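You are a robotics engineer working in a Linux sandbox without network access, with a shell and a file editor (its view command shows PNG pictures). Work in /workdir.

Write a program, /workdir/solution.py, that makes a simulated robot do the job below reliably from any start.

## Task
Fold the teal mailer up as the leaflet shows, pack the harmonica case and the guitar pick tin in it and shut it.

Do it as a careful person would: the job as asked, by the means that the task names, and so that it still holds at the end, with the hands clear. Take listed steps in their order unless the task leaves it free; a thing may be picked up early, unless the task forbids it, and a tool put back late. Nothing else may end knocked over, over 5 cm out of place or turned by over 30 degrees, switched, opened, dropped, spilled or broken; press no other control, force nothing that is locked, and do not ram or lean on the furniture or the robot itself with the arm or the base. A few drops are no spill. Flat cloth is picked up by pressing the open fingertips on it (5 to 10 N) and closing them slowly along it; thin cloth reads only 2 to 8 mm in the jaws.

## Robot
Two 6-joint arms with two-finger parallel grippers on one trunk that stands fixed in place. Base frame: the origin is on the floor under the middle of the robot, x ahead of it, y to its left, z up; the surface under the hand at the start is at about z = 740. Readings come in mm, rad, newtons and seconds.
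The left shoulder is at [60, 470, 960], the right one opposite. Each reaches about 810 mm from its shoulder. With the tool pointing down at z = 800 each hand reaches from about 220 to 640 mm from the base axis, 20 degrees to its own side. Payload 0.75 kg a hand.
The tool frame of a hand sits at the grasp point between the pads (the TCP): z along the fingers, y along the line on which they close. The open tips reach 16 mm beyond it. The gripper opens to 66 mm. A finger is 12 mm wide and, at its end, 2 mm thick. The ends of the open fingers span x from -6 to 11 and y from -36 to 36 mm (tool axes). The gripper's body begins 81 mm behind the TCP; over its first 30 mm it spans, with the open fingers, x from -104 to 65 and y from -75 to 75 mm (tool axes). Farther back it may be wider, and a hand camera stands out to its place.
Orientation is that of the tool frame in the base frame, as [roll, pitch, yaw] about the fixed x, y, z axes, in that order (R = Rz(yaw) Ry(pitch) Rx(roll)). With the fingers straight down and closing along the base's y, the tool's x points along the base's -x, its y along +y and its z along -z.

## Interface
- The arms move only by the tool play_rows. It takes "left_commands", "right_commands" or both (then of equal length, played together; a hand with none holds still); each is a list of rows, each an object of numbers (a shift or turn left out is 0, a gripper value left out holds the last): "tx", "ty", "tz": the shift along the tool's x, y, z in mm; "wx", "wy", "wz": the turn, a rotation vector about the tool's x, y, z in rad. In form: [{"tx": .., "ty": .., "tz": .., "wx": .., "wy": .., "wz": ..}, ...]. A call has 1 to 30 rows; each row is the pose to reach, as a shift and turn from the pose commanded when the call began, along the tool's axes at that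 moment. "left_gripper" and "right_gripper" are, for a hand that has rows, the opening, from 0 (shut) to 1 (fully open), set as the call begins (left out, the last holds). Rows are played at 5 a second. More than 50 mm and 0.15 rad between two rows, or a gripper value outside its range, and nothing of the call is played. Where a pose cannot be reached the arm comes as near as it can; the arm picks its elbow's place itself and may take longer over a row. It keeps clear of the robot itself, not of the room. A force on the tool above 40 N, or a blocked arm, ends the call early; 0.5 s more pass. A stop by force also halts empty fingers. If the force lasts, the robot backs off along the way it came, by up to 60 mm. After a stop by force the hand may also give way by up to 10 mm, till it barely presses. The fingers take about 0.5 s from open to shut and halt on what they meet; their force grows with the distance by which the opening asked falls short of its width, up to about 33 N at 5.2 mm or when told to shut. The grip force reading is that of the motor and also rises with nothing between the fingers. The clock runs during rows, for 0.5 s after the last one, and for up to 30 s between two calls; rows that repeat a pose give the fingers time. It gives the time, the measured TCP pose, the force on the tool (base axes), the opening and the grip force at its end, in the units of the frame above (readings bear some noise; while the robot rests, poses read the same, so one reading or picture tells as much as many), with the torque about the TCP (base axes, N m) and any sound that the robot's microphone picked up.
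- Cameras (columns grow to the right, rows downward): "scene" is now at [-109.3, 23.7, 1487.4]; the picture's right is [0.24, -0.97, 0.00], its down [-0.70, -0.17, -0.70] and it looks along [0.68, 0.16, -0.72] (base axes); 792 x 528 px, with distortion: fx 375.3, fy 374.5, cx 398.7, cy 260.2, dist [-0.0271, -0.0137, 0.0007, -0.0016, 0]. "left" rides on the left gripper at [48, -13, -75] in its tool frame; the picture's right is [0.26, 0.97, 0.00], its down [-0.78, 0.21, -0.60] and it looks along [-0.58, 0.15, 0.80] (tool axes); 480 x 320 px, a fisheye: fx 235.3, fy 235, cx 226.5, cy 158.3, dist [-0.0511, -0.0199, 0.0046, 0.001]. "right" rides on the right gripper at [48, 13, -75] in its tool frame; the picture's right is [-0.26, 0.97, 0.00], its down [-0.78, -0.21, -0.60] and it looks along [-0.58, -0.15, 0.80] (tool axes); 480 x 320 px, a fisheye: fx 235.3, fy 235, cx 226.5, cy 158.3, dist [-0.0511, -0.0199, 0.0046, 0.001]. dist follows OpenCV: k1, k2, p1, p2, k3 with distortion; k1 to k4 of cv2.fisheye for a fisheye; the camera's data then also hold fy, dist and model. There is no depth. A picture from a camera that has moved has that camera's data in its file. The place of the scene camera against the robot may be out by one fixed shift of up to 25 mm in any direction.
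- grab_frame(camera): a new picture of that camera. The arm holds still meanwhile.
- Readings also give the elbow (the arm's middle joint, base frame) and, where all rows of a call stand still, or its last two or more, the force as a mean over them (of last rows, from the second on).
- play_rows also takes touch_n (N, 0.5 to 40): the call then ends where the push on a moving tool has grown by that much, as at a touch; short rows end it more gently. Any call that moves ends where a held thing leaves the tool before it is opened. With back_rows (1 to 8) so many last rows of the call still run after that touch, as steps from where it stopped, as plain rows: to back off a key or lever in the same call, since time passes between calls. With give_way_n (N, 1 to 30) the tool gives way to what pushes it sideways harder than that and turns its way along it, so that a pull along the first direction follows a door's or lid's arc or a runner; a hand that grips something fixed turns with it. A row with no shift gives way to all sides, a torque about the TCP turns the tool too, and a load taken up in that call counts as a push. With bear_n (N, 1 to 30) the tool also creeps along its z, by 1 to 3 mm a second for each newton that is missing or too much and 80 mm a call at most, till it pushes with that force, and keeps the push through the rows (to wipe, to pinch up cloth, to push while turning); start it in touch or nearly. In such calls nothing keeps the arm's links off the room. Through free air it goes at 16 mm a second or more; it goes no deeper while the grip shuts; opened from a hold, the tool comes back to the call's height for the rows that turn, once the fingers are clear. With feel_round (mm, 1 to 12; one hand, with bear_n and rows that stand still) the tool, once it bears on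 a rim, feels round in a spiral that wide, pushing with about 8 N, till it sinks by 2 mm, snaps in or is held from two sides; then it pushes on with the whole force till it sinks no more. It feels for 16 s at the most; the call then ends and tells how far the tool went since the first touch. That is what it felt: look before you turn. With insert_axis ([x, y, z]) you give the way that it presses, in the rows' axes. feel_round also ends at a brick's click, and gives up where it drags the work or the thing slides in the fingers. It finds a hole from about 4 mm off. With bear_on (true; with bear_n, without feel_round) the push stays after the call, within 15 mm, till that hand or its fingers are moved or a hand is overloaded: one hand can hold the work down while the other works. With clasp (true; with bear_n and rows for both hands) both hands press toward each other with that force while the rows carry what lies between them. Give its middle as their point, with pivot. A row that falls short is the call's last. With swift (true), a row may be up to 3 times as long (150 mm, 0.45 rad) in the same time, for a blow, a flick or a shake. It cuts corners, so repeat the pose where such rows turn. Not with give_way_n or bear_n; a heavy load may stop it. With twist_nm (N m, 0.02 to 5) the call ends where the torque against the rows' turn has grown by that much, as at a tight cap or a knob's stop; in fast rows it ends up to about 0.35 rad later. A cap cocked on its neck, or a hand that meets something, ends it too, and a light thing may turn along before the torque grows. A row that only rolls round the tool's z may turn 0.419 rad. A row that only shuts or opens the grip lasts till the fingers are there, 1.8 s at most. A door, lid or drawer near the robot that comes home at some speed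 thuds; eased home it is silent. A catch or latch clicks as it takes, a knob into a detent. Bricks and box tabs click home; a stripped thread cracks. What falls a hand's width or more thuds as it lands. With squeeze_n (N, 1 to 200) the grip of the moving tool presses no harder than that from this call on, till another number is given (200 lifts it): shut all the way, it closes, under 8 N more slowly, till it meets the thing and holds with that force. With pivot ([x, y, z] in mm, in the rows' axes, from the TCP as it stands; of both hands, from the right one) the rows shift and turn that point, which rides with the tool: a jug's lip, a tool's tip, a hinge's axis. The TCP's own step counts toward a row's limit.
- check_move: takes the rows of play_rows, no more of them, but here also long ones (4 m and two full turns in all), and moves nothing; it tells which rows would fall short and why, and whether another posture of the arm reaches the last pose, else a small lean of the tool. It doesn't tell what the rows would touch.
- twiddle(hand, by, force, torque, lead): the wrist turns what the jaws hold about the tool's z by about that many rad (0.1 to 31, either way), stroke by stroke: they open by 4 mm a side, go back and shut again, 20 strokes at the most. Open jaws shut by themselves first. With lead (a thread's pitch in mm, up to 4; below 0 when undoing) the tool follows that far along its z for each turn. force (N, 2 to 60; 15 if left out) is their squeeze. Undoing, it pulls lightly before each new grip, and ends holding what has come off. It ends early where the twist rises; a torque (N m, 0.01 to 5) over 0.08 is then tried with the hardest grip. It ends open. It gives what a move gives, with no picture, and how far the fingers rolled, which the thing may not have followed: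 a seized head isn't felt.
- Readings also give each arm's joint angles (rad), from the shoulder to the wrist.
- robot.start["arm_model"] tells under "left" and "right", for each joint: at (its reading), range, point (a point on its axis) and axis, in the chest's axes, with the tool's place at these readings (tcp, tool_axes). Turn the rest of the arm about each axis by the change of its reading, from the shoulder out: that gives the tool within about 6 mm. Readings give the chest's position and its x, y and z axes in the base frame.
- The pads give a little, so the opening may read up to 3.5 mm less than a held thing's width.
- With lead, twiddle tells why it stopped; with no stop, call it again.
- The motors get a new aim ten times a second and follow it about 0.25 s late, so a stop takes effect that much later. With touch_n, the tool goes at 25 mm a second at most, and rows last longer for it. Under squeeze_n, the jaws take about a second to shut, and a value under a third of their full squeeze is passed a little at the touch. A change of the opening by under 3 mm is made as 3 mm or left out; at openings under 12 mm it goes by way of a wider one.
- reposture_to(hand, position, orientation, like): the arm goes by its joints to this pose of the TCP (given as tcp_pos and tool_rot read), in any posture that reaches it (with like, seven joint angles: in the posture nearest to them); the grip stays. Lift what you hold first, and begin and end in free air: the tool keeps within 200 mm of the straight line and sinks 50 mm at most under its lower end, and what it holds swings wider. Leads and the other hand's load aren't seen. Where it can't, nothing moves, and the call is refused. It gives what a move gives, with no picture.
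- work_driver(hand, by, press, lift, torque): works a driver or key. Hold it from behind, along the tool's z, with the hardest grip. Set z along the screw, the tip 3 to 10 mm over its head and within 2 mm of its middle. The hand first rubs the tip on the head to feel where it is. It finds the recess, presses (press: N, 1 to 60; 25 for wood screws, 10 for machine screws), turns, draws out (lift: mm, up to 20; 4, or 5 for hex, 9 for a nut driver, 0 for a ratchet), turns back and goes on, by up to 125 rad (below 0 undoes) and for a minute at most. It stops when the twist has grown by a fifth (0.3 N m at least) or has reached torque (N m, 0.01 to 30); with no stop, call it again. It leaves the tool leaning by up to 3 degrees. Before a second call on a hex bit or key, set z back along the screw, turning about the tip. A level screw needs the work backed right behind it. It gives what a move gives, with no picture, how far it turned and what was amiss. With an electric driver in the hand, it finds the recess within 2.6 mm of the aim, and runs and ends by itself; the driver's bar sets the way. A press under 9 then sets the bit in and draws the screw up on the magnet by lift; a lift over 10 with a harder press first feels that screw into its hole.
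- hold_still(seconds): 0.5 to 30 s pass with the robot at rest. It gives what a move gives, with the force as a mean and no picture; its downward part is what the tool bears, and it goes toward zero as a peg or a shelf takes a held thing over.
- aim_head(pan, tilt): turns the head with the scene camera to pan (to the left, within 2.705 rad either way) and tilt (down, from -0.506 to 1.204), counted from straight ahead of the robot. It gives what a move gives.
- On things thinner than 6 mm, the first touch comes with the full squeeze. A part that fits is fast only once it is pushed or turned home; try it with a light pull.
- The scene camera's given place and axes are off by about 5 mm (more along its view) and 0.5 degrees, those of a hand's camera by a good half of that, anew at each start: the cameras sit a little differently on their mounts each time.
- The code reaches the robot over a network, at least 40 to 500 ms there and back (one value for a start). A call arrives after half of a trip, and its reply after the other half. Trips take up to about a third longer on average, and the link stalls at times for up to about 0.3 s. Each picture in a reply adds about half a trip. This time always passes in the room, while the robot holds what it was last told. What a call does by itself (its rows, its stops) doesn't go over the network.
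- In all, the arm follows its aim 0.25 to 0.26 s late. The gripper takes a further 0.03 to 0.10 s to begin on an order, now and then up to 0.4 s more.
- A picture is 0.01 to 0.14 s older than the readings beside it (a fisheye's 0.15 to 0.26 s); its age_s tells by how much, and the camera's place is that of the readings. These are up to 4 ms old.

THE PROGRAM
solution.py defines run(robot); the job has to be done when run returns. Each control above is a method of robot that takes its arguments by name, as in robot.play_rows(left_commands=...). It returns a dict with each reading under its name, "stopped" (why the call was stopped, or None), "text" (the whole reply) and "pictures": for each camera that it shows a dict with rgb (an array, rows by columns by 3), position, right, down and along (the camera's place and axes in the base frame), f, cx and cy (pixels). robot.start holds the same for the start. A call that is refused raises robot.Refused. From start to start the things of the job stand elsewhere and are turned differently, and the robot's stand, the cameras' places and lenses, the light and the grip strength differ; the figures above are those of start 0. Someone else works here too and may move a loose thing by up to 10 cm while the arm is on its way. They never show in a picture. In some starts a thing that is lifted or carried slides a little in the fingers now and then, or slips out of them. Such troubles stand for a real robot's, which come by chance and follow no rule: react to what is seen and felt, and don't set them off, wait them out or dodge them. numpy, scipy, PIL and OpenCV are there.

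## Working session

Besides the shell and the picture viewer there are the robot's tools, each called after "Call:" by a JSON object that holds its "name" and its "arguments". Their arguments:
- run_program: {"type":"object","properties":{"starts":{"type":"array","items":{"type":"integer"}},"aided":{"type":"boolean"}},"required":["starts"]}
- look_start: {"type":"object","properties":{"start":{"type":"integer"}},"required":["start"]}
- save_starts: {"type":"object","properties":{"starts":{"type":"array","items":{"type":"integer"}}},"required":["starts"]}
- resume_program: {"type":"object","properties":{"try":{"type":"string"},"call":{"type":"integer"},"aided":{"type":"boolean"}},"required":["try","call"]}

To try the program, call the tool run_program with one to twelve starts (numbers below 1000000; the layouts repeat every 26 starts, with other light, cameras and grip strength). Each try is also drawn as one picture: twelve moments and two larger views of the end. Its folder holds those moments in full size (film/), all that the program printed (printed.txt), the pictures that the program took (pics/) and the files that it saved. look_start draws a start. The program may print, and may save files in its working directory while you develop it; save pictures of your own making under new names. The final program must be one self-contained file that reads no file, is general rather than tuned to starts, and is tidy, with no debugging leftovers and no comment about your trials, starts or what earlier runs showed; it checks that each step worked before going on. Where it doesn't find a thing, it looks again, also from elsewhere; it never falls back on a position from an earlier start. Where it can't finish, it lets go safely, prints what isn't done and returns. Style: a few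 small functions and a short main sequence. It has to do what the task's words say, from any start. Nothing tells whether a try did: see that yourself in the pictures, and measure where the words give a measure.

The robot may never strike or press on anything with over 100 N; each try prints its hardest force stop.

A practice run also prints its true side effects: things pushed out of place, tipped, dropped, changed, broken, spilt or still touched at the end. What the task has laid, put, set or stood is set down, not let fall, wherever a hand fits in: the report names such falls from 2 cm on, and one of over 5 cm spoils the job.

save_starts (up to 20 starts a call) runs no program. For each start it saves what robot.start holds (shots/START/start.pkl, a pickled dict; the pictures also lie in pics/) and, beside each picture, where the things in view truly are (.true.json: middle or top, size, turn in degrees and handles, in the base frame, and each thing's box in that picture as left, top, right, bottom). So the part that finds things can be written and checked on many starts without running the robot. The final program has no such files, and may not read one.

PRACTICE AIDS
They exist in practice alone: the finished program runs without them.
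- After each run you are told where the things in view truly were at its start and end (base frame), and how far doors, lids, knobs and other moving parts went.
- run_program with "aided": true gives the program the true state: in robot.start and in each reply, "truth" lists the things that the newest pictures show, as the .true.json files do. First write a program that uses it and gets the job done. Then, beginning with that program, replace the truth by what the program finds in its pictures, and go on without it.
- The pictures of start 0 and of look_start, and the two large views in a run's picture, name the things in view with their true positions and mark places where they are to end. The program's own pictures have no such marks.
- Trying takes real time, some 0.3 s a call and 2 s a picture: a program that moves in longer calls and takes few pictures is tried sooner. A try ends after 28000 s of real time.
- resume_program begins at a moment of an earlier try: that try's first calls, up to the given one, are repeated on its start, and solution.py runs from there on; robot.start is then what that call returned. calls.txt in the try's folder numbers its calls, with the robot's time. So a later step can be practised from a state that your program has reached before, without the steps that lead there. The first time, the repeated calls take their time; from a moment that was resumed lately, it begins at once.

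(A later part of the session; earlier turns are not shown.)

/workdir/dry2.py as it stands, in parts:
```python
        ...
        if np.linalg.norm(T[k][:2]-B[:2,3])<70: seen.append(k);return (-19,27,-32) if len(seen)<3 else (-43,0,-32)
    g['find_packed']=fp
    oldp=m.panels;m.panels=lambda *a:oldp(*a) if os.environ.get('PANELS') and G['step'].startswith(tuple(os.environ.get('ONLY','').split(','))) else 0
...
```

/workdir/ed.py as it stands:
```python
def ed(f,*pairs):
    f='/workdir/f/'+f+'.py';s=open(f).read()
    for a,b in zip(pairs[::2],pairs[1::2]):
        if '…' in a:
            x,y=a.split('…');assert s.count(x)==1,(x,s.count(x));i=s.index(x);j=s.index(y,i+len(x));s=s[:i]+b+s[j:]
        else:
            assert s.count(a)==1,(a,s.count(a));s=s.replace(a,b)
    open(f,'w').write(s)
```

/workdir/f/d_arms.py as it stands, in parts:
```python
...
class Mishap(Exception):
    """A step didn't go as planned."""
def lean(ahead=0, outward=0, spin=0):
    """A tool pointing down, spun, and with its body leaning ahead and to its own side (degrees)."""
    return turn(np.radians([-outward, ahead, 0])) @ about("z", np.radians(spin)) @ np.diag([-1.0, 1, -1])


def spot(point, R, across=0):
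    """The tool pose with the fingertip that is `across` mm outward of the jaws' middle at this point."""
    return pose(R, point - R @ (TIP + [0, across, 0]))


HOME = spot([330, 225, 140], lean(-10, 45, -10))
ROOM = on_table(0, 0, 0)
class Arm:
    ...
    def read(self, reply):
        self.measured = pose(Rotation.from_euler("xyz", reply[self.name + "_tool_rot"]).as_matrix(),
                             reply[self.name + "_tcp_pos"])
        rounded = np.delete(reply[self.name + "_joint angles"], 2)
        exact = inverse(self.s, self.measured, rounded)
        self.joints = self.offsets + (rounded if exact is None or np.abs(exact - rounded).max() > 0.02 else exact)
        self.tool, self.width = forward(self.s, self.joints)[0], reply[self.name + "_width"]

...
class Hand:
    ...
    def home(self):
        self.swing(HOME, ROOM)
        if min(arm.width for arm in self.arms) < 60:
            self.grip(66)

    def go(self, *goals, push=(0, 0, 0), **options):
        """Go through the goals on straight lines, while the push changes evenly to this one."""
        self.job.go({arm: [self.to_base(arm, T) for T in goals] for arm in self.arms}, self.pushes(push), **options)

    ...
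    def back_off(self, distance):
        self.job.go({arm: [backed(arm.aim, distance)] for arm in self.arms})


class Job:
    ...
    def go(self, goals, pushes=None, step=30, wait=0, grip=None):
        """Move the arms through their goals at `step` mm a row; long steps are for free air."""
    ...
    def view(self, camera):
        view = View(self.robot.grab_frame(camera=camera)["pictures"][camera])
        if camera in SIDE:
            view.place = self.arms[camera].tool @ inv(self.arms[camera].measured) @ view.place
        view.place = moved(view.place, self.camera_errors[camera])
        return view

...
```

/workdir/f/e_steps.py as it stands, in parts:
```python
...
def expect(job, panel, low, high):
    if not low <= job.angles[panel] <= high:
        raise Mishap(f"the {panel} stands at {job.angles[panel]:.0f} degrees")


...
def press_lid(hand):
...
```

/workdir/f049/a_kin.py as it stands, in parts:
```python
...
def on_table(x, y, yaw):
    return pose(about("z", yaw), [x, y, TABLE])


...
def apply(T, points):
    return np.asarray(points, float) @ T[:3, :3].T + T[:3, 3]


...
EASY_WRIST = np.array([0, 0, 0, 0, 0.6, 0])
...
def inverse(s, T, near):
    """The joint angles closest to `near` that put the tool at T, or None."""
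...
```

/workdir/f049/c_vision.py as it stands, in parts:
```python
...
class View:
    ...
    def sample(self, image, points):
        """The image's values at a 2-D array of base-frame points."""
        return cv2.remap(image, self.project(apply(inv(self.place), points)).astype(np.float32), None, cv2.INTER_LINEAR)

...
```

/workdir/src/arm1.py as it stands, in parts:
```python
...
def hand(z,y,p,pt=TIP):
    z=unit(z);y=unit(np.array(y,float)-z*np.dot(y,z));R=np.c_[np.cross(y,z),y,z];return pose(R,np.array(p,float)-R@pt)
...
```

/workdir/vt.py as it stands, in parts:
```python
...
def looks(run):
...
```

View /workdir/v/a.png

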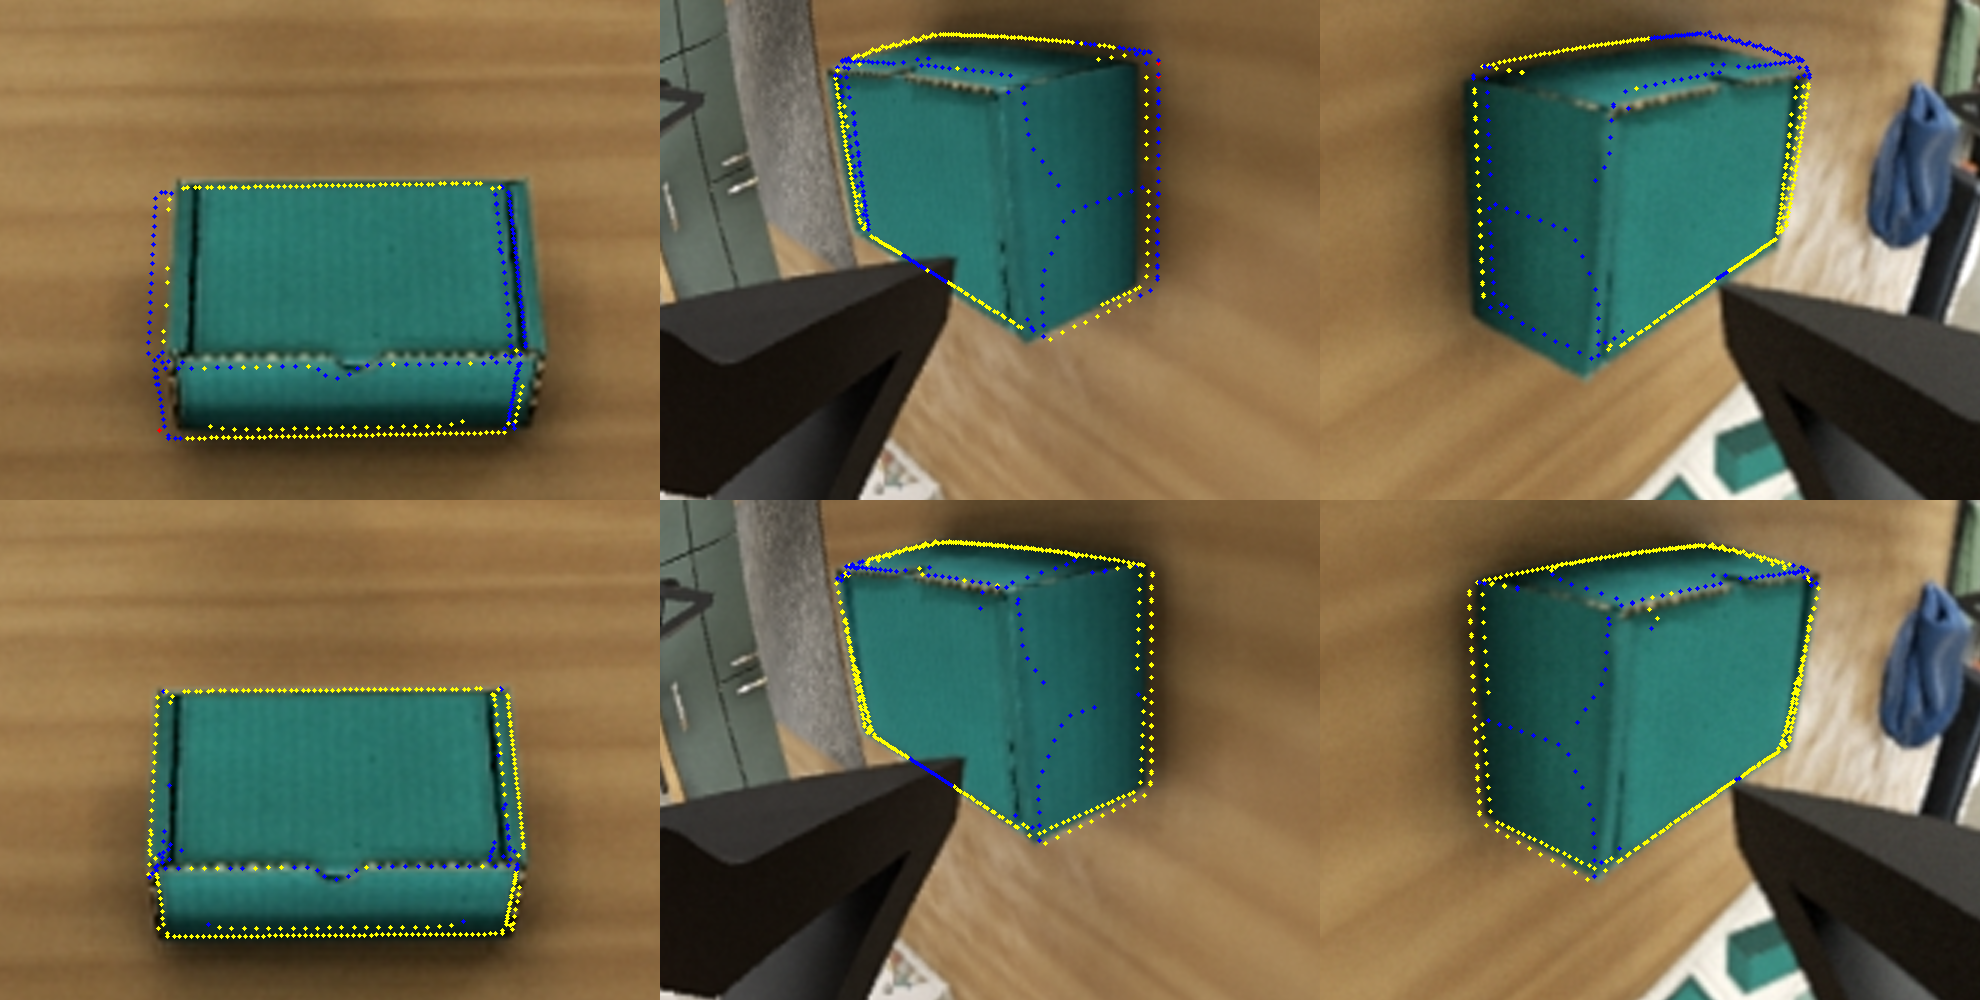

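```bash
cd /workdir && python3 reach.py 'left.swing(spot([10,135,75],lean(0,72,-90)))' "{'lid':91,'flap':88}"; python3 - <<'E'
exec(''.join(open('/workdir/f/%s.py'%f).read() for f in('a_kin','b_model','c_vision','d_arms')))
np.set_printoptions(suppress=True,precision=2)
T=spot([10,135,75],lean(0,72,-90))
print(apply(T,[48,-13,-75]),T[:3,:3]@[-.58,.15,.8], apply(T,[(65,0,-81),(0,75,-85),(0,-75,-85),(0,0,-200)]))
print(inverse(1,on_table(398,0,0)@T,EASY_WRIST),inverse(1,ROOM@HOME,EASY_WRIST))
E
```

```text
345 ..... ..... ..... ..... ..... 
355 ..... ..... ..... ..... ..... 
365 ..... ..... ..... ..... ..... 
375 ..... ..... ..... ..... ..... 
385 ..... ..... ..... ..... ..... 
395 ..... ..... ..... ..... ..... 
405 ..... ..... ..... ..... ..... 
415 ..... ..... ..... ..... ..... 
425 ..... ..... ..... ..... ..... 
435 ..... ..... ..... ..... ..... 

[ -3.   235.45  60.32] [ 0.15 -0.94  0.3 ] [[ 10.   246.41  46.01]
 [ 85.   230.13 109.06]
 [-65.   230.13 109.06]
 [ 10.   339.5  144.6 ]]
[ 0.36  0.69  1.99 -1.39 -1.13  0.48] [ 0.37  0.01  2.43  1.34  0.66 -0.9 ]
```

```bash
cd /workdir && python3 - <<'E'
exec(''.join(open('/workdir/f/%s.py'%f).read() for f in('a_kin','b_model','c_vision','d_arms')))
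np.set_printoptions(suppress=True,precision=2,linewidth=200)
for p,l in (([10,150,65],(0,66,-70)),([10,150,60],(0,70,-55)),([10,150,60],(0,75,-45)),([10,150,58],(0,80,-35))):
  T=spot(p,lean(*l))
  print(apply(T,[48,-13,-75]),T[:3,:3]@[-.58,.15,.8], apply(T,[(65,0,-81),(18,75,-85),(18,-75,-85),(0,0,-200),(3,33,16),(3,-33,16)])[:,2])
  print(inverse(1,on_table(398,0,0)@T,EASY_WRIST),inverse(1,ROOM@HOME,EASY_WRIST))
E
```

```text
[-17.61 248.52  67.44] [ 0.34 -0.93  0.13] [ 51.23  69.77 116.64 155.43  54.69  75.31]
[ 0.34  0.66  2.   -1.48 -1.04  0.88] [ 0.37  0.01  2.43  1.34  0.66 -0.9 ]
[-26.46 245.57  63.49] [ 0.46 -0.88  0.09] [ 45.45  42.57 123.42 136.19  42.21  77.79]
[ 0.33  0.71  1.99 -1.43 -1.12  1.08] [ 0.37  0.01  2.43  1.34  0.66 -0.9 ]
[-31.01 243.76  61.7 ] [ 0.52 -0.85  0.09] [ 42.76  24.67 127.12 117.95  37.46  82.54]
[ 0.31  0.77  1.98  1.75  1.21 -1.95] [ 0.37  0.01  2.43  1.34  0.66 -0.9 ]
[-34.32 242.25  58.87] [ 0.56 -0.82  0.07] [ 39.82   6.56 127.57  97.2   31.38  84.62]
[ 0.3   0.83  1.95  1.79  1.3  -1.83] [ 0.37  0.01  2.43  1.34  0.66 -0.9 ]
```

```bash
cd /workdir && python3 - <<'E'
from vt import *
for r in sorted(glob.glob('runs/050*')):
    L=[x for x in looks(r[5:]) if x[0]['step'].startswith('shut') and x[3]['lid']>85]
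    print(r,[(round(e['angles']['lid']),round(e['angles']['flap']),round(e['angles']['left wing']),round(e['angles']['right wing'])) for e,*_ in L])
E
./rep 050_start11 "shut" | tail -42 | cut -c1-170
```

```text
runs/050_start10 [(83, 90, 85, 94), (83, 90, 85, 94), (83, 90, 68, 72), (83, 90, 69, 72), (83, 90, 69, 71), (83, 90, 70, 71)]
runs/050_start11 [(83, 89, 88, 90), (83, 89, 88, 90), (83, 89, 72, 90), (83, 89, 73, 90), (83, 89, 72, 90), (83, 89, 73, 90)]
runs/050_start12 [(83, 88, 82, 93), (84, 88, 82, 93), (84, 88, 82, 73), (83, 88, 82, 73), (84, 88, 82, 72), (84, 88, 82, 73)]
runs/050_start14 [(84, 89, 83, 86), (84, 89, 83, 86), (84, 89, 71, 69), (84, 89, 72, 69), (84, 89, 71, 69), (84, 89, 72, 69)]
runs/050_start15 [(83, 89, 88, 91), (84, 89, 88, 91), (84, 89, 88, 91), (84, 89, 88, 91), (83, 89, 88, 70), (83, 89, 88, 71)]
runs/050_start18 [(83, 89, 90, 89), (84, 89, 90, 89), (84, 89, 71, 68), (83, 89, 72, 69), (84, 89, 72, 69), (83, 89, 72, 69)]
runs/050_start19 [(83, 89, 86, 92), (83, 89, 86, 92), (83, 89, 86, 73), (83, 89, 86, 74), (83, 89, 86, 73), (83, 89, 86, 73)]
runs/050_start23 [(83, 90, 76, 89), (83, 90, 75, 89), (83, 90, 72, 68), (83, 90, 72, 69), (83, 90, 72, 69), (83, 89, 72, 69)]
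           [-3. -0.  1.]  LI 92 FL 88
   998 tuck_flap:29    l -43,-42,61 lag -5,-3,-3 F -2,6,22 w66.1
           [-3. -0.  1.]  
   999 tuck_flap:31    l -43,-43,61 lag -5,-2,-3 F -2,7,7 w66.1
           [-3. -1.  1.]  
  1000 tuck_flap:32    l -57,-19,125 lag -2,1,-3 F 2,-5,-1 w66.1
           [-3. -1.  1.]  
  1003 tuck_flap:33    l -53,228,140 lag -1,-0,-0 F 3,-1,-0 w66.1
           [-3. -1.  1.]  
1003 shut lid               385 -7 0 e3,-4,-1 |  | SEEN LI 83(92) 
  1006 press_lid:3     l -54,233,141 lag -0,-1,-1 F 2,-1,-2 w0.0
  1009 press_lid:4     l -28,-2,113 lag -0,2,0 F -2,5,-0 w0.0
  1011 press_lid:5     l -31,2,66 lag 1,-2,-2 F -2,4,16 w0.0
  1014 press_lid:6     l -31,2,66 lag 0,-2,-2 F -2,5,30 w0.0
  1015 press_lid:8     l -31,2,66 lag 1,-2,-2 F -3,7,14 w0.0
  1017 press_lid:9     l -49,14,130 lag 1,0,-0 F 2,-5,-2 w0.0
  1020 press_lid:10    l -54,232,140 lag -0,-0,-0 F 4,-1,-2 w0.0
  1021 press_lid:10    l -54,233,141 lag -0,-1,-1 F 3,-1,-2 w66.1
1021 shut lid               386 -9 0 e4,-6,-1 |  | SEEN LI 83(92) 
  !! 1021 MISHAP shut the lid: Mishap('the lid stands at 83 degrees')
1021 shut lid               386 -9 0 e4,-6,-1 |  | SEEN LI 83(92) 
  1027 press_lid:3     l -55,235,140 lag 0,-1,-0 F 0,-1,-2 w0.0
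  1030 press_lid:4     l -29,-1,113 lag 0,1,0 F -2,5,0 w0.0
  1032 press_lid:5     l -29,1,66 lag -1,-1,-2 F -2,5,18 w0.0
  1035 press_lid:6     l -29,1,66 lag -1,-1,-2 F -2,2,27 w0.0
  1036 press_lid:8     l -29,1,66 lag -1,-1,-2 F -2,4,12 w0.0
  1037 press_lid:9     l -49,14,129 lag 1,1,0 F 2,-6,-2 w0.0
  1040 press_lid:10    l -55,233,141 lag -0,1,-1 F 3,-1,-2 w0.0
  1042 press_lid:10    l -54,234,141 lag -1,-1,-1 F 1,-1,-2 w65.7
1042 shut lid               387 -11 0 e5,-8,-1 |  | SEEN LI 83(92) 
  !! 1042 MISHAP shut the lid: Mishap('the lid stands at 83 degrees')
1042 shut lid               387 -11 0 e5,-8,-1 |  | SEEN LI 83(92) 
  1047 press_lid:3     l -54,237,141 lag -2,-1,-1 F 2,-1,-2 w0.0
  1050 press_lid:4     l -29,-1,113 lag 0,1,0 F -3,4,0 w0.0
  1052 press_lid:5     l -30,1,66 lag -1,-1,-3 F -2,3,16 w0.0
  1055 press_lid:6     l -30,1,66 lag -1,-1,-3 F -1,1,26 w0.0
  1056 press_lid:8     l -30,1,66 lag -1,-1,-3 F -3,5,12 w0.0
  1058 press_lid:9     l -47,14,130 lag -2,0,-1 F 3,-4,-2 w0.0
  1060 press_lid:10    l -55,236,140 lag -1,0,0 F 4,-1,-1 w0.0
  1062 press_lid:10    l -55,237,140 lag -0,-1,-0 F 2,-2,-4 w66.1
1062 shut lid               388 -12 0 e6,-9,-1 |  | SEEN LI 83(92) 
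  !! 1062 MISHAP shut the lid: Mishap('the lid stands at 83 degrees')
```

```bash
cd /workdir && cp -r f f050 && python3 - <<'E'
from ed import ed
ed('c_vision','def free_depth(view):','''def lid_gap(view, frame):
    """How much higher the mailer stands at its front than at its back, in a level view of its left side."""
    u, z = np.meshgrid(np.r_[-44:-28, 28:44], np.arange(40, 90, 0.5))
    teal = view.sample(view.maps, apply(frame, np.dstack([u, np.full_like(u, 77), z])))[..., 1] > 0.4
    solid = cv2.morphologyEx(teal.astype(np.uint8), cv2.MORPH_CLOSE, np.ones((7, 1)))
    front, back = np.median(np.minimum.accumulate(solid).sum(0).reshape(2, -1), 1) / 2
    return front - back


def free_depth(view):''')
ed('e_steps','expect(job, "lid", 34, 55)','expect(job, "lid", 34, 58)',
'''def shut(hand):''','''def is_shut(hand):
    hand.go(spot([10, 150, 60], lean(0, 70, -58)), wait=2)
    gap = lid_gap(hand.job.view(hand.name), hand.job.frame)
    hand.back_off(50)
    hand.home()
    return gap < 3


def shut(hand):''',
'''    if job.angles["lid"] < 88:
        press_lid(hand)
    expect(job, "lid", 86, 100)''','''    for _ in range(2):
        if is_shut(hand):
            return
        press_lid(hand)
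    raise Mishap("the lid doesn't stay down")''',
'job.angles["flap"] < 165','job.angles["flap"] < 163','165 - job.angles','163 - job.angles')
E
sed -i "s/    g\['find_packed'\]=fp/    g['find_packed']=fp;g['lid_gap']=lambda *a:0/" dry2.py
./build "MISHAPS=9" && python3 dry2.py 0 5 && python3 reach.py 'left.go(spot([10,150,60],lean(0,70,-58)));' "{}" 2>/dev/null | head -3; python3 reach.py '(left.go(spot([10,150,60],lean(0,70,-58))),left.back_off(50))' "{}"
```

```text
   branch margin fold the back wall right 0.42 [ 2.  -0.3 -0.6]
   branch margin fold the left back ear left 0.83 [ 1.3  1.2 -2. ]
   branch margin fold the tuck flap left 0.91 [1.7 1.4 1.6]
   branch margin fold the left wing left 0.09 [ 1.8  1.4 -1.9]
   branch margin fold the right wing right 0.05 [-1.3 -1.4  1.2]
   branch margin shut the lid right 0.99 [ 2.   1.1 -1.3]
The mailer is packed and shut.
== start 0 461 calls 5045 rows
   l table: get_under:10(5) raise_wall:13(4) raise_wall:15(2) fold_ear:18(4) fold_ear:19(4) fold_ear:21(3) fold_ear:23(5) fold_ear:24(5) fold_ear:25(6)
   l jump: get_under:8(-0.33) fold_sides:13(-0.35) fold_sides:32(-0.34)
   hands f+-rail: bend:14(25) bend:17(25)
   hands f--rail: bend:14(20) bend:17(21) raise_side:22(28)
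   r table: fold_ear:17(1) fold_ear:18(0.69) fold_ear:19(0.69) fold_ear:21(-0.66) fold_ear:23(4) fold_ear:24(4) fold_ear:25(5) fold_ear:32(6) fold_ear:33(6) get_under:10(5)
   hands rail-f-: raise_side:22(28)
   r jump: fold_sides:13(-0.35) fold_sides:32(-0.34)
   hands rail-rail: fold_sides:16(26) fold_sides:22(26) fold_sides:23(26) fold_sides:29(26) fold_sides:30(27)
   branch margin fold the back wall right 0.38 [ 2.  -0.3 -0.6]
   branch margin fold the left back ear left 0.86 [ 1.3  1.2 -2. ]
   branch margin fold the tuck flap left 0.91 [1.7 1.4 1.6]
   branch margin fold the left wing left 0.09 [ 1.8  1.4 -1.9]
   branch margin fold the right wing right 0.05 [-1.3 -1.4  1.2]
   branch margin shut the lid right 0.99 [ 2.   1.1 -1.3]
The mailer is packed and shut.
== start 5 474 calls 5150 rows
   hands rail-d405: flick:17(24)
   l table: get_under:10(5) raise_wall:13(4) raise_wall:15(2) fold_ear:18(4) fold_ear:19(4) fold_ear:21(3) fold_ear:23(5) fold_ear:24(5) fold_ear:25(6)
   l jump: get_under:8(-0.32) fold_sides:13(-0.34) fold_sides:32(-0.34)
   hands f+-rail: bend:14(25) bend:17(25)
   hands f--rail: bend:14(20) bend:17(21) raise_side:22(28)
   r table: fold_ear:17(1) fold_ear:18(0.69) fold_ear:19(0.69) fold_ear:21(-0.67) fold_ear:23(4) fold_ear:24(4) fold_ear:25(5) fold_ear:32(6) fold_ear:33(6) get_under:10(5)
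   hands rail-f-: raise_side:22(28)
   r jump: fold_sides:13(-0.34) fold_sides:32(-0.34)
   hands rail-rail: fold_sides:16(26) fold_sides:22(26) fold_sides:23(26) fold_sides:29(26) fold_sides:30(27)
345 ..... ..... ..... ..... ..... 
355 ..... ..... ..... ..... ..... 
365 ..... ..... ..... ..... ..... 
375 ..... ..... ..... ..... ..... 
385 ..... ..... ..... ..... ..... 
395 ..... ..... ..... ..... ..... 
405 ..... ..... ..... ..... ..... 
415 ..... ..... ..... ..... ..... 
425 ..... ..... ..... ..... ..... 
435 ..... ..... ..... ..... ..... 
```

```bash
cd /workdir && python3 - <<'E'
from ed import ed
ed('c_vision','    return front - back\n','    return front - back if min(front, back) > 10 else np.inf\n')
E
./build "MISHAPS=9"
```

```text
(no output)
```

Call:
{"name": "run_program", "arguments": {"starts": [104,105,106,107,108,109,110,111,112,113,117,120]}}

```text
start 104: the program ran to its end; ended at 1047 s after 710 calls; force stops 1, the hardest at 40 N; side effects: none; picture: runs/051_start104/film.png
truly, at the start (base frame, mm): teal mailer middle [358.0, 16.0, 741.0], turned -89.0 degrees; harmonica case middle [367.0, 301.0, 751.0], turned -97.0 degrees; teal mailer inside top [362.0, 16.0, 743.0], turned -89.0 degrees; guitar pick tin middle [395.0, -320.0, 749.0], turned -50.0 degrees; teal mailer right wall top middle [361.0, -141.0, 741.0], turned to 0.0 degrees (shut 90.0, open 0.0); teal mailer right outer wall middle [361.0, -105.0, 741.0], turned to -0.0 degrees (shut 90.0, open 0.0); teal mailer right inner wall middle [362.0, -176.0, 741.0], turned to 0.0 degrees (shut 90.0, open 0.0); teal mailer right front ear middle [275.0, -94.0, 741.0], turned to -0.0 degrees (shut 90.0, open 0.0); teal mailer right back ear middle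 [445.0, -91.0, 741.0], turned to 0.0 degrees (shut 90.0, open 0.0); teal mailer front wall middle [272.0, 14.0, 741.0], turned to 0.0 degrees (shut 90.0, open 0.0); teal mailer left outer wall middle [356.0, 137.0, 741.0], turned to -0.0 degrees (shut 90.0, open 0.0); teal mailer left wall top middle [355.0, 173.0, 741.0], turned to 0.0 degrees (shut 90.0, open 0.0); teal mailer left front ear middle [271.0, 123.0, 741.0], turned to -0.0 degrees (shut 90.0, open 0.0); teal mailer left inner wall middle [354.0, 208.0, 741.0], turned to 0.0 degrees (shut 90.0, open 0.0); teal mailer back wall middle [445.0, 18.0, 741.0], turned to -0.0 degrees (shut 90.0, open 0.0); teal mailer left back ear middle [441.0, 127.0, 741.0], turned to 0.0 degrees (shut 90.0, open 0.0)
truly, at the end (base frame, mm): teal mailer middle [389.0, -4.0, 741.0], turned -92.0 degrees; teal mailer right wall top middle [387.0, -89.0, 806.0], turned to 93.1 degrees (shut 90.0, open 0.0); teal mailer left wall top middle [392.0, 81.0, 806.0], turned to 93.0 degrees (shut 90.0, open 0.0); teal mailer right outer wall middle [386.0, -92.0, 774.0], turned to 89.6 degrees (shut 90.0, open 0.0); teal mailer right inner wall middle [387.0, -85.0, 774.0], turned to 86.2 degrees (shut 90.0, open 0.0); teal mailer left outer wall middle [392.0, 85.0, 774.0], turned to 89.6 degrees (shut 90.0, open 0.0); teal mailer left inner wall middle [392.0, 78.0, 774.0], turned to 86.3 degrees (shut 90.0, open 0.0); teal mailer lid middle [390.0, -4.0, 804.0], turned to 91.5 degrees (shut 90.0, open 0.0); teal mailer front wall middle [335.0, -2.0, 774.0], turned to 89.4 degrees (shut 90.0, open 0.0); blue shorts middle [596.0, 561.0, 766.0], its own corners (two of the hem, then the upper outer ends) [[521.0, 592.0, 741.0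], [697.0, 593.0, 741.0], [585.0, 557.0, 761.0], [577.0, 587.0, 768.0]], the middle of its top edge [526.0, 604.0, 765.0], 21% lying open
truly, parts that move: teal mailer right wall top turns from 90 (shut) to 0 (open) degrees: 0 at the start, 0 to 94.2 on the way, 93.1 at the end; teal mailer right outer wall turns from 90 (shut) to 0 (open) degrees: -0 at the start, -0 to 90.6 on the way, 89.6 at the end; teal mailer right inner wall turns from 90 (shut) to 0 (open) degrees: 0 at the start, -10.1 to 109.5 on the way, 86.2 at the end; teal mailer right front ear turns from 90 (shut) to 0 (open) degrees: -0 at the start, -51.2 to 172 on the way, 89.5 at the end; teal mailer right back ear turns from 90 (shut) to 0 (open) degrees: 0 at the start, -78 to 172 on the way, 89.5 at the end; teal mailer front wall turns from 90 (shut) to 0 (open) degrees: 0 at the start, 0 to 152.9 on the way, 89.4 at the end; teal mailer left outer wall turns from 90 (shut) to 0 (open) degrees: -0 at the start, -0 to 90.6 on the way, 89.6 at the end; teal mailer left wall top turns from 90 (shut) to 0 (open) degrees: 0 at the start, -5.4 to 94.1 on the way, 93 at the end
fold the front wall: stopped in row 22 (right hand): the force on the tool passed its limit at 40 N (the readings are from after the stop); the commanded pose is now the measured one
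The mailer is packed and shut.

start 105: the program ran to its end; ended at 928 s after 650 calls; force stops 0; side effects: none; picture: runs/051_start105/film.png
truly, at the start (base frame, mm): teal mailer middle [258.0, 11.0, 741.0], turned -107.0 degrees; harmonica case middle [332.0, 405.0, 751.0], turned 26.0 degrees; teal mailer inside top [262.0, 10.0, 743.0], turned -107.0 degrees; guitar pick tin middle [302.0, -288.0, 749.0], turned -73.0 degrees; teal mailer left inner wall middle [313.0, 195.0, 741.0], turned to 0.0 degrees (shut 90.0, open 0.0); teal mailer left back ear middle [371.0, 91.0, 741.0], turned to 0.0 degrees (shut 90.0, open 0.0); teal mailer left wall top middle [303.0, 162.0, 741.0], turned to 0.0 degrees (shut 90.0, open 0.0); teal mailer left outer wall middle [293.0, 127.0, 741.0], turned to -0.0 degrees (shut 90.0, open 0.0); teal mailer right back ear middle [308.0, -117.0, 741.0], turned to 0.0 degrees (shut 90.0, open 0.0); teal mailer left lid wing middle [451.0, 59.0, 741.0], turned to 0.0 degrees (shut 90.0, open 0.0); teal mailer right lid wing middle [393.0, -135.0, 741.0], turned to 0.0 degrees (shut 90.0, open 0.0); teal mailer back wall middle [341.0, -13.0, 741.0], turned to -0.0 degrees (shut 90.0, open 0.0); teal mailer lid middle [422.0, -38.0, 741.0], turned to -0.0 degrees (shut 90.0, open 0.0); teal mailer right outer wall middle [223.0, -104.0, 741.0], turned to -0.0 degrees (shut 90.0, open 0.0); teal mailer right wall top middle [213.0, -139.0, 741.0], turned to 0.0 degrees (shut 90.0, open 0.0); teal mailer left front ear middle [208.0, 140.0, 741.0], turned to -0.0 degrees (shut 90.0, open 0.0)
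truly, at the end (base frame, mm): teal mailer middle [384.0, -5.0, 741.0], turned -92.0 degrees; teal mailer right wall top middle [381.0, -90.0, 806.0], turned to 93.8 degrees (shut 90.0, open 0.0); teal mailer left wall top middle [387.0, 80.0, 806.0], turned to 93.7 degrees (shut 90.0, open 0.0); teal mailer right outer wall middle [381.0, -93.0, 774.0], turned to 89.6 degrees (shut 90.0, open 0.0); teal mailer right lid wing middle [383.0, -82.0, 780.0], turned to 89.1 degrees (shut 90.0, open 0.0); teal mailer right inner wall middle [381.0, -86.0, 774.0], turned to 85.6 degrees (shut 90.0, open 0.0); teal mailer left outer wall middle [387.0, 84.0, 774.0], turned to 89.6 degrees (shut 90.0, open 0.0); teal mailer left inner wall middle [387.0, 77.0, 774.0], turned to 85.6 degrees (shut 90.0, open 0.0); teal mailer lid middle [384.0, -5.0, 804.0], turned to 91.5 degrees (shut 90.0, open 0.0); teal mailer front wall middle [330.0, -3.0, 774.0], turned to 89.4 degrees (shut 90.0, open 0.0); teal mailer back wall middle [437.0, -7.0, 774.0], turned to 91.0 degrees (shut 90.0, open 0.0); linen napkin middle [549.0, -496.0, 757.0], its own corners [[571.0, -483.0, 741.0], [584.0, -581.0, 743.0], [605.0, -577.0, 761.0], [568.0, -364.0, 741.0]], 28% lying open; mailer leaflet middle [715.0, 39.0, 873.0], turned -95.0 degrees; blue shorts middle [508.0, 623.0, 766.0], its own corners (two of the hem, then the upper outer ends) [[433.0, 654.0, 741.0], [610.0, 655.0, 741.0], [497.0, 619.0, 761.0], [489.0, 649.0, 768.0]], the middle of its top edge [439.0, 667.0, 765.0], 21% lying open
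truly, parts that move: teal mailer left inner wall turns from 90 (shut) to 0 (open) degrees: 0 at the start, 0 to 110.1 on the way, 85.6 at the end; teal mailer left back ear turns from 90 (shut) to 0 (open) degrees: 0 at the start, -77.4 to 172 on the way, 89.5 at the end; teal mailer left wall top turns from 90 (shut) to 0 (open) degrees: 0 at the start, -5.4 to 97.8 on the way, 93.7 at the end; teal mailer left outer wall turns from 90 (shut) to 0 (open) degrees: -0 at the start, -0 to 90.6 on the way, 89.6 at the end; teal mailer right back ear turns from 90 (shut) to 0 (open) degrees: 0 at the start, -77.4 to 172 on the way, 89.5 at the end; teal mailer left lid wing turns from 90 (shut) to 0 (open) degrees: 0 at the start, -1.5 to 121.2 on the way, 89.1 at the end; teal mailer right lid wing turns from 90 (shut) to 0 (open) degrees: 0 at the start, 0 to 113.3 on the way, 89.1 at the end; teal mailer back wall turns from 90 (shut) to 0 (open) degrees: -0 at the start, -0 to 160.9 on the way, 91 at the end
The mailer is packed and shut.

start 106: the program ran to its end; ended at 1015 s after 632 calls; force stops 0; side effects: none; picture: runs/051_start106/film.png
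truly, at the start (base frame, mm): teal mailer middle [308.0, -106.0, 741.0], turned -132.0 degrees; harmonica case middle [432.0, 252.0, 751.0], turned 154.0 degrees; teal mailer inside top [311.0, -109.0, 743.0], turned -132.0 degrees; guitar pick tin middle [312.0, -372.0, 749.0], turned -19.0 degrees; teal mailer right lid wing middle [366.0, -296.0, 741.0], turned to 0.0 degrees (shut 90.0, open 0.0); teal mailer left front ear middle [318.0, 32.0, 741.0], turned to -0.0 degrees (shut 90.0, open 0.0); teal mailer right back ear middle [297.0, -244.0, 741.0], turned to 0.0 degrees (shut 90.0, open 0.0); teal mailer front wall middle [244.0, -48.0, 741.0], turned to 0.0 degrees (shut 90.0, open 0.0); teal mailer lid middle [434.0, -222.0, 741.0], turned to -0.0 degrees (shut 90.0, open 0.0); teal mailer left outer wall middle [389.0, -17.0, 741.0], turned to -0.0 degrees (shut 90.0, open 0.0); teal mailer tuck flap middle [494.0, -276.0, 741.0], turned to -0.0 degrees (shut 90.0, open 0.0); teal mailer left wall top middle [414.0, 10.0, 741.0], turned to 0.0 degrees (shut 90.0, open 0.0); teal mailer back wall middle [372.0, -164.0, 741.0], turned to -0.0 degrees (shut 90.0, open 0.0); teal mailer left inner wall middle [437.0, 36.0, 741.0], turned to 0.0 degrees (shut 90.0, open 0.0); teal mailer right outer wall middle [226.0, -195.0, 741.0], turned to -0.0 degrees (shut 90.0, open 0.0); teal mailer right wall top middle [202.0, -222.0, 741.0], turned to 0.0 degrees (shut 90.0, open 0.0)
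truly, at the end (base frame, mm): teal mailer middle [376.0, -8.0, 741.0], turned -94.0 degrees; teal mailer right wall top middle [370.0, -93.0, 806.0], turned to 92.8 degrees (shut 90.0, open 0.0); teal mailer right outer wall middle [370.0, -96.0, 774.0], turned to 89.6 degrees (shut 90.0, open 0.0); teal mailer left wall top middle [381.0, 77.0, 806.0], turned to 92.9 degrees (shut 90.0, open 0.0); teal mailer right lid wing middle [372.0, -85.0, 780.0], turned to 89.1 degrees (shut 90.0, open 0.0); teal mailer right inner wall middle [370.0, -89.0, 774.0], turned to 86.5 degrees (shut 90.0, open 0.0); teal mailer left outer wall middle [381.0, 81.0, 774.0], turned to 89.6 degrees (shut 90.0, open 0.0); teal mailer left inner wall middle [381.0, 74.0, 774.0], turned to 86.4 degrees (shut 90.0, open 0.0); teal mailer lid middle [376.0, -8.0, 804.0], turned to 91.5 degrees (shut 90.0, open 0.0); teal mailer front wall middle [321.0, -4.0, 774.0], turned to 89.4 degrees (shut 90.0, open 0.0); blue shorts middle [654.0, 484.0, 766.0], its own corners (two of the hem, then the upper outer ends) [[585.0, 528.0, 741.0], [759.0, 497.0, 741.0], [642.0, 482.0, 761.0], [639.0, 513.0, 768.0]], the middle of its top edge [593.0, 539.0, 765.0], 21% lying open; linen napkin middle [498.0, -626.0, 757.0], its own corners [[523.0, -616.0, 741.0], [518.0, -715.0, 743.0], [539.0, -714.0, 761.0], [540.0, -499.0, 741.0]], 28% lying open
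truly, parts that move: teal mailer right lid wing turns from 90 (shut) to 0 (open) degrees: 0 at the start, -0.2 to 120.7 on the way, 89.1 at the end; teal mailer left front ear turns from 90 (shut) to 0 (open) degrees: -0 at the start, -34.1 to 172 on the way, 90 at the end; teal mailer right back ear turns from 90 (shut) to 0 (open) degrees: 0 at the start, -77.5 to 172 on the way, 89.5 at the end; teal mailer front wall turns from 90 (shut) to 0 (open) degrees: 0 at the start, 0 to 148.6 on the way, 89.4 at the end; teal mailer lid turns from 90 (shut) to 0 (open) degrees: -0 at the start, -85.4 to 91.5 on the way, 91.5 at the end; teal mailer left outer wall turns from 90 (shut) to 0 (open) degrees: -0 at the start, -0 to 90.6 on the way, 89.6 at the end; teal mailer tuck flap turns from 90 (shut) to 0 (open) degrees: -0 at the start, -0 to 131.6 on the way, 88.1 at the end; teal mailer left wall top turns from 90 (shut) to 0 (open) degrees: 0 at the start, 0 to 97.8 on the way, 92.9 at the end
The mailer is packed and shut.

start 107: the program ran to its end; ended at 891 s after 630 calls; force stops 0; side effects: none; picture: runs/051_start107/film.png
truly, at the start (base frame, mm): teal mailer middle [328.0, 12.0, 741.0], turned -75.0 degrees; harmonica case middle [290.0, 334.0, 751.0], turned -75.0 degrees; teal mailer inside top [332.0, 13.0, 743.0], turned -75.0 degrees; guitar pick tin middle [409.0, -323.0, 749.0], turned -116.0 degrees; teal mailer left outer wall middle [297.0, 128.0, 741.0], turned to -0.0 degrees (shut 90.0, open 0.0); teal mailer left back ear middle [382.0, 139.0, 741.0], turned to 0.0 degrees (shut 90.0, open 0.0); teal mailer left wall top middle [287.0, 163.0, 741.0], turned to 0.0 degrees (shut 90.0, open 0.0); teal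 mailer left inner wall middle [278.0, 197.0, 741.0], turned to 0.0 degrees (shut 90.0, open 0.0); teal mailer left front ear middle [218.0, 94.0, 741.0], turned to -0.0 degrees (shut 90.0, open 0.0); teal mailer back wall middle [412.0, 34.0, 741.0], turned to -0.0 degrees (shut 90.0, open 0.0); teal mailer left lid wing middle [467.0, 154.0, 741.0], turned to 0.0 degrees (shut 90.0, open 0.0); teal mailer front wall middle [245.0, -11.0, 741.0], turned to 0.0 degrees (shut 90.0, open 0.0); teal mailer right outer wall middle [360.0, -105.0, 741.0], turned to -0.0 degrees (shut 90.0, open 0.0); teal mailer right wall top middle [370.0, -140.0, 741.0], turned to 0.0 degrees (shut 90.0, open 0.0); teal mailer right front ear middle [275.0, -116.0, 741.0], turned to -0.0 degrees (shut 90.0, open 0.0); teal mailer lid middle [494.0, 57.0, 741.0], turned to -0.0 degrees (shut 90.0, open 0.0)
truly, at the end (base frame, mm): teal mailer middle [381.0, -6.0, 741.0], turned -92.0 degrees; teal mailer right wall top middle [378.0, -91.0, 806.0], turned to 93.6 degrees (shut 90.0, open 0.0); teal mailer left wall top middle [385.0, 79.0, 806.0], turned to 93.7 degrees (shut 90.0, open 0.0); teal mailer right outer wall middle [378.0, -95.0, 774.0], turned to 89.6 degrees (shut 90.0, open 0.0); teal mailer right lid wing middle [380.0, -84.0, 780.0], turned to 89.1 degrees (shut 90.0, open 0.0); teal mailer right inner wall middle [378.0, -88.0, 774.0], turned to 85.7 degrees (shut 90.0, open 0.0); teal mailer left outer wall middle [385.0, 82.0, 774.0], turned to 89.6 degrees (shut 90.0, open 0.0); teal mailer left inner wall middle [385.0, 75.0, 774.0], turned to 85.6 degrees (shut 90.0, open 0.0); teal mailer lid middle [382.0, -6.0, 804.0], turned to 91.5 degrees (shut 90.0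, open 0.0); teal mailer front wall middle [327.0, -4.0, 774.0], turned to 89.4 degrees (shut 90.0, open 0.0); teal mailer back wall middle [435.0, -8.0, 774.0], turned to 91.0 degrees (shut 90.0, open 0.0); blue shorts middle [495.0, 608.0, 766.0], its own corners (two of the hem, then the upper outer ends) [[418.0, 633.0, 741.0], [594.0, 649.0, 741.0], [485.0, 603.0, 761.0], [474.0, 632.0, 768.0]], the middle of its top edge [422.0, 645.0, 764.0], 21% lying open; linen napkin middle [637.0, -503.0, 757.0], its own corners [[658.0, -488.0, 741.0], [679.0, -584.0, 743.0], [699.0, -578.0, 761.0], [644.0, -370.0, 741.0]], 28% lying open; mailer leaflet middle [752.0, 82.0, 873.0], turned -92.0 degrees
truly, parts that move: teal mailer left outer wall turns from 90 (shut) to 0 (open) degrees: -0 at the start, -0 to 90.5 on the way, 89.6 at the end; teal mailer left back ear turns from 90 (shut) to 0 (open) degrees: 0 at the start, -77.1 to 172 on the way, 89.5 at the end; teal mailer left wall top turns from 90 (shut) to 0 (open) degrees: 0 at the start, -5.6 to 98.8 on the way, 93.7 at the end; teal mailer left inner wall turns from 90 (shut) to 0 (open) degrees: 0 at the start, 0 to 109.3 on the way, 85.6 at the end; teal mailer left front ear turns from 90 (shut) to 0 (open) degrees: -0 at the start, -51.9 to 172 on the way, 89.5 at the end; teal mailer back wall turns from 90 (shut) to 0 (open) degrees: -0 at the start, -0 to 160.8 on the way, 91 at the end; teal mailer left lid wing turns from 90 (shut) to 0 (open) degrees: 0 at the start, -1.4 to 116.3 on the way, 89.1 at the end; teal mailer front wall turns from 90 (shut) to 0 (open) degrees: 0 at the start, 0 to 153.1 on the way, 89.4 at the end
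The mailer is packed and shut.

start 108: the program ran to its end; ended at 1263 s after 700 calls; force stops 0; side effects: none; picture: runs/051_start108/film.png
truly, at the start (base frame, mm): teal mailer middle [364.0, 138.0, 741.0], turned -87.0 degrees; harmonica case middle [354.0, 484.0, 751.0], turned 56.0 degrees; teal mailer inside top [368.0, 138.0, 743.0], turned -87.0 degrees; guitar pick tin middle [419.0, -151.0, 749.0], turned -44.0 degrees; teal mailer right front ear middle [286.0, 24.0, 741.0], turned to -0.0 degrees (shut 90.0, open 0.0); teal mailer right outer wall middle [372.0, 17.0, 741.0], turned to -0.0 degrees (shut 90.0, open 0.0); teal mailer right wall top middle [374.0, -19.0, 741.0], turned to 0.0 degrees (shut 90.0, open 0.0); teal mailer right inner wall middle [376.0, -54.0, 741.0], turned to 0.0 degrees (shut 90.0, open 0.0); teal mailer front wall middle [278.0, 133.0, 741.0], turned to 0.0 degrees (shut 90.0, open 0.0); teal mailer right back ear middle [456.0, 35.0, 741.0], turned to 0.0 degrees (shut 90.0, open 0.0); teal mailer back wall middle [451.0, 143.0, 741.0], turned to -0.0 degrees (shut 90.0, open 0.0); teal mailer left front ear middle [273.0, 241.0, 741.0], turned to -0.0 degrees (shut 90.0, open 0.0); teal mailer left inner wall middle [353.0, 330.0, 741.0], turned to 0.0 degrees (shut 90.0, open 0.0); teal mailer left wall top middle [355.0, 295.0, 741.0], turned to 0.0 degrees (shut 90.0, open 0.0); teal mailer left outer wall middle [357.0, 259.0, 741.0], turned to -0.0 degrees (shut 90.0, open 0.0); teal mailer right lid wing middle [542.0, 48.0, 741.0], turned to 0.0 degrees (shut 90.0, open 0.0)
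truly, at the end (base frame, mm): teal mailer middle [375.0, 3.0, 741.0], turned -91.0 degrees; teal mailer left wall top middle [376.0, 88.0, 806.0], turned to 93.0 degrees (shut 90.0, open 0.0); teal mailer right wall top middle [373.0, -82.0, 806.0], turned to 93.4 degrees (shut 90.0, open 0.0); teal mailer left outer wall middle [376.0, 92.0, 774.0], turned to 89.6 degrees (shut 90.0, open 0.0); teal mailer right outer wall middle [373.0, -85.0, 774.0], turned to 89.6 degrees (shut 90.0, open 0.0); teal mailer left inner wall middle [376.0, 85.0, 774.0], turned to 86.3 degrees (shut 90.0, open 0.0); teal mailer right inner wall middle [373.0, -78.0, 774.0], turned to 85.9 degrees (shut 90.0, open 0.0); teal mailer lid middle [375.0, 3.0, 804.0], turned to 91.5 degrees (shut 90.0, open 0.0); teal mailer front wall middle [320.0, 4.0, 774.0], turned to 89.3 degrees (shut 90.0, open 0.0); teal mailer back wall middle [428.0, 2.0, 774.0], turned to 91.0 degrees (shut 90.0, open 0.0); mailer leaflet middle [744.0, 329.0, 873.0], turned -77.0 degrees
truly, parts that move: teal mailer right front ear turns from 90 (shut) to 0 (open) degrees: -0 at the start, -57 to 172 on the way, 89.5 at the end; teal mailer right outer wall turns from 90 (shut) to 0 (open) degrees: -0 at the start, -0 to 90.6 on the way, 89.6 at the end; teal mailer right wall top turns from 90 (shut) to 0 (open) degrees: 0 at the start, -3.7 to 94.5 on the way, 93.4 at the end; teal mailer right inner wall turns from 90 (shut) to 0 (open) degrees: 0 at the start, 0 to 108.9 on the way, 85.9 at the end; teal mailer front wall turns from 90 (shut) to 0 (open) degrees: 0 at the start, 0 to 154.6 on the way, 89.3 at the end; teal mailer right back ear turns from 90 (shut) to 0 (open) degrees: 0 at the start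, -77.2 to 172 on the way, 89.5 at the end; teal mailer back wall turns from 90 (shut) to 0 (open) degrees: -0 at the start, -0 to 160.8 on the way, 91 at the end; teal mailer left front ear turns from 90 (shut) to 0 (open) degrees: -0 at the start, -57 to 172 on the way, 90 at the end
fold the left front ear: the left front ear stands at -1 degrees
The mailer is packed and shut.

start 109: the program ran to its end; ended at 1105 s after 629 calls; force stops 0; side effects: none; picture: runs/051_start109/film.png
truly, at the start (base frame, mm): teal mailer middle [342.0, 0.0, 741.0], turned -85.0 degrees; harmonica case middle [300.0, 343.0, 751.0], turned -178.0 degrees; teal mailer inside top [346.0, 1.0, 743.0], turned -85.0 degrees; guitar pick tin middle [305.0, -315.0, 749.0], turned 169.0 degrees; teal mailer left wall top middle [329.0, 157.0, 741.0], turned to 0.0 degrees (shut 90.0, open 0.0); teal mailer left inner wall middle [326.0, 192.0, 741.0], turned to 0.0 degrees (shut 90.0, open 0.0); teal mailer left back ear middle [418.0, 116.0, 741.0], turned to 0.0 degrees (shut 90.0, open 0.0); teal mailer left outer wall middle [332.0, 121.0, 741.0], turned to -0.0 degrees (shut 90.0, open 0.0); teal mailer left lid wing middle [504.0, 115.0, 741.0], turned to 0.0 degrees (shut 90.0, open 0.0); teal mailer right inner wall middle [357.0, -191.0, 741.0], turned to 0.0 degrees (shut 90.0, open 0.0); teal mailer right wall top middle [354.0, -156.0, 741.0], turned to 0.0 degrees (shut 90.0, open 0.0); teal mailer left front ear middle [248.0, 102.0, 741.0], turned to -0.0 degrees (shut 90.0, open 0.0); teal mailer right outer wall middle [351.0, -120.0, 741.0], turned to -0.0 degrees (shut 90.0, open 0.0); teal mailer back wall middle [428.0, 7.0, 741.0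], turned to -0.0 degrees (shut 90.0, open 0.0); teal mailer right back ear middle [435.0, -101.0, 741.0], turned to 0.0 degrees (shut 90.0, open 0.0); teal mailer right front ear middle [266.0, -115.0, 741.0], turned to -0.0 degrees (shut 90.0, open 0.0)
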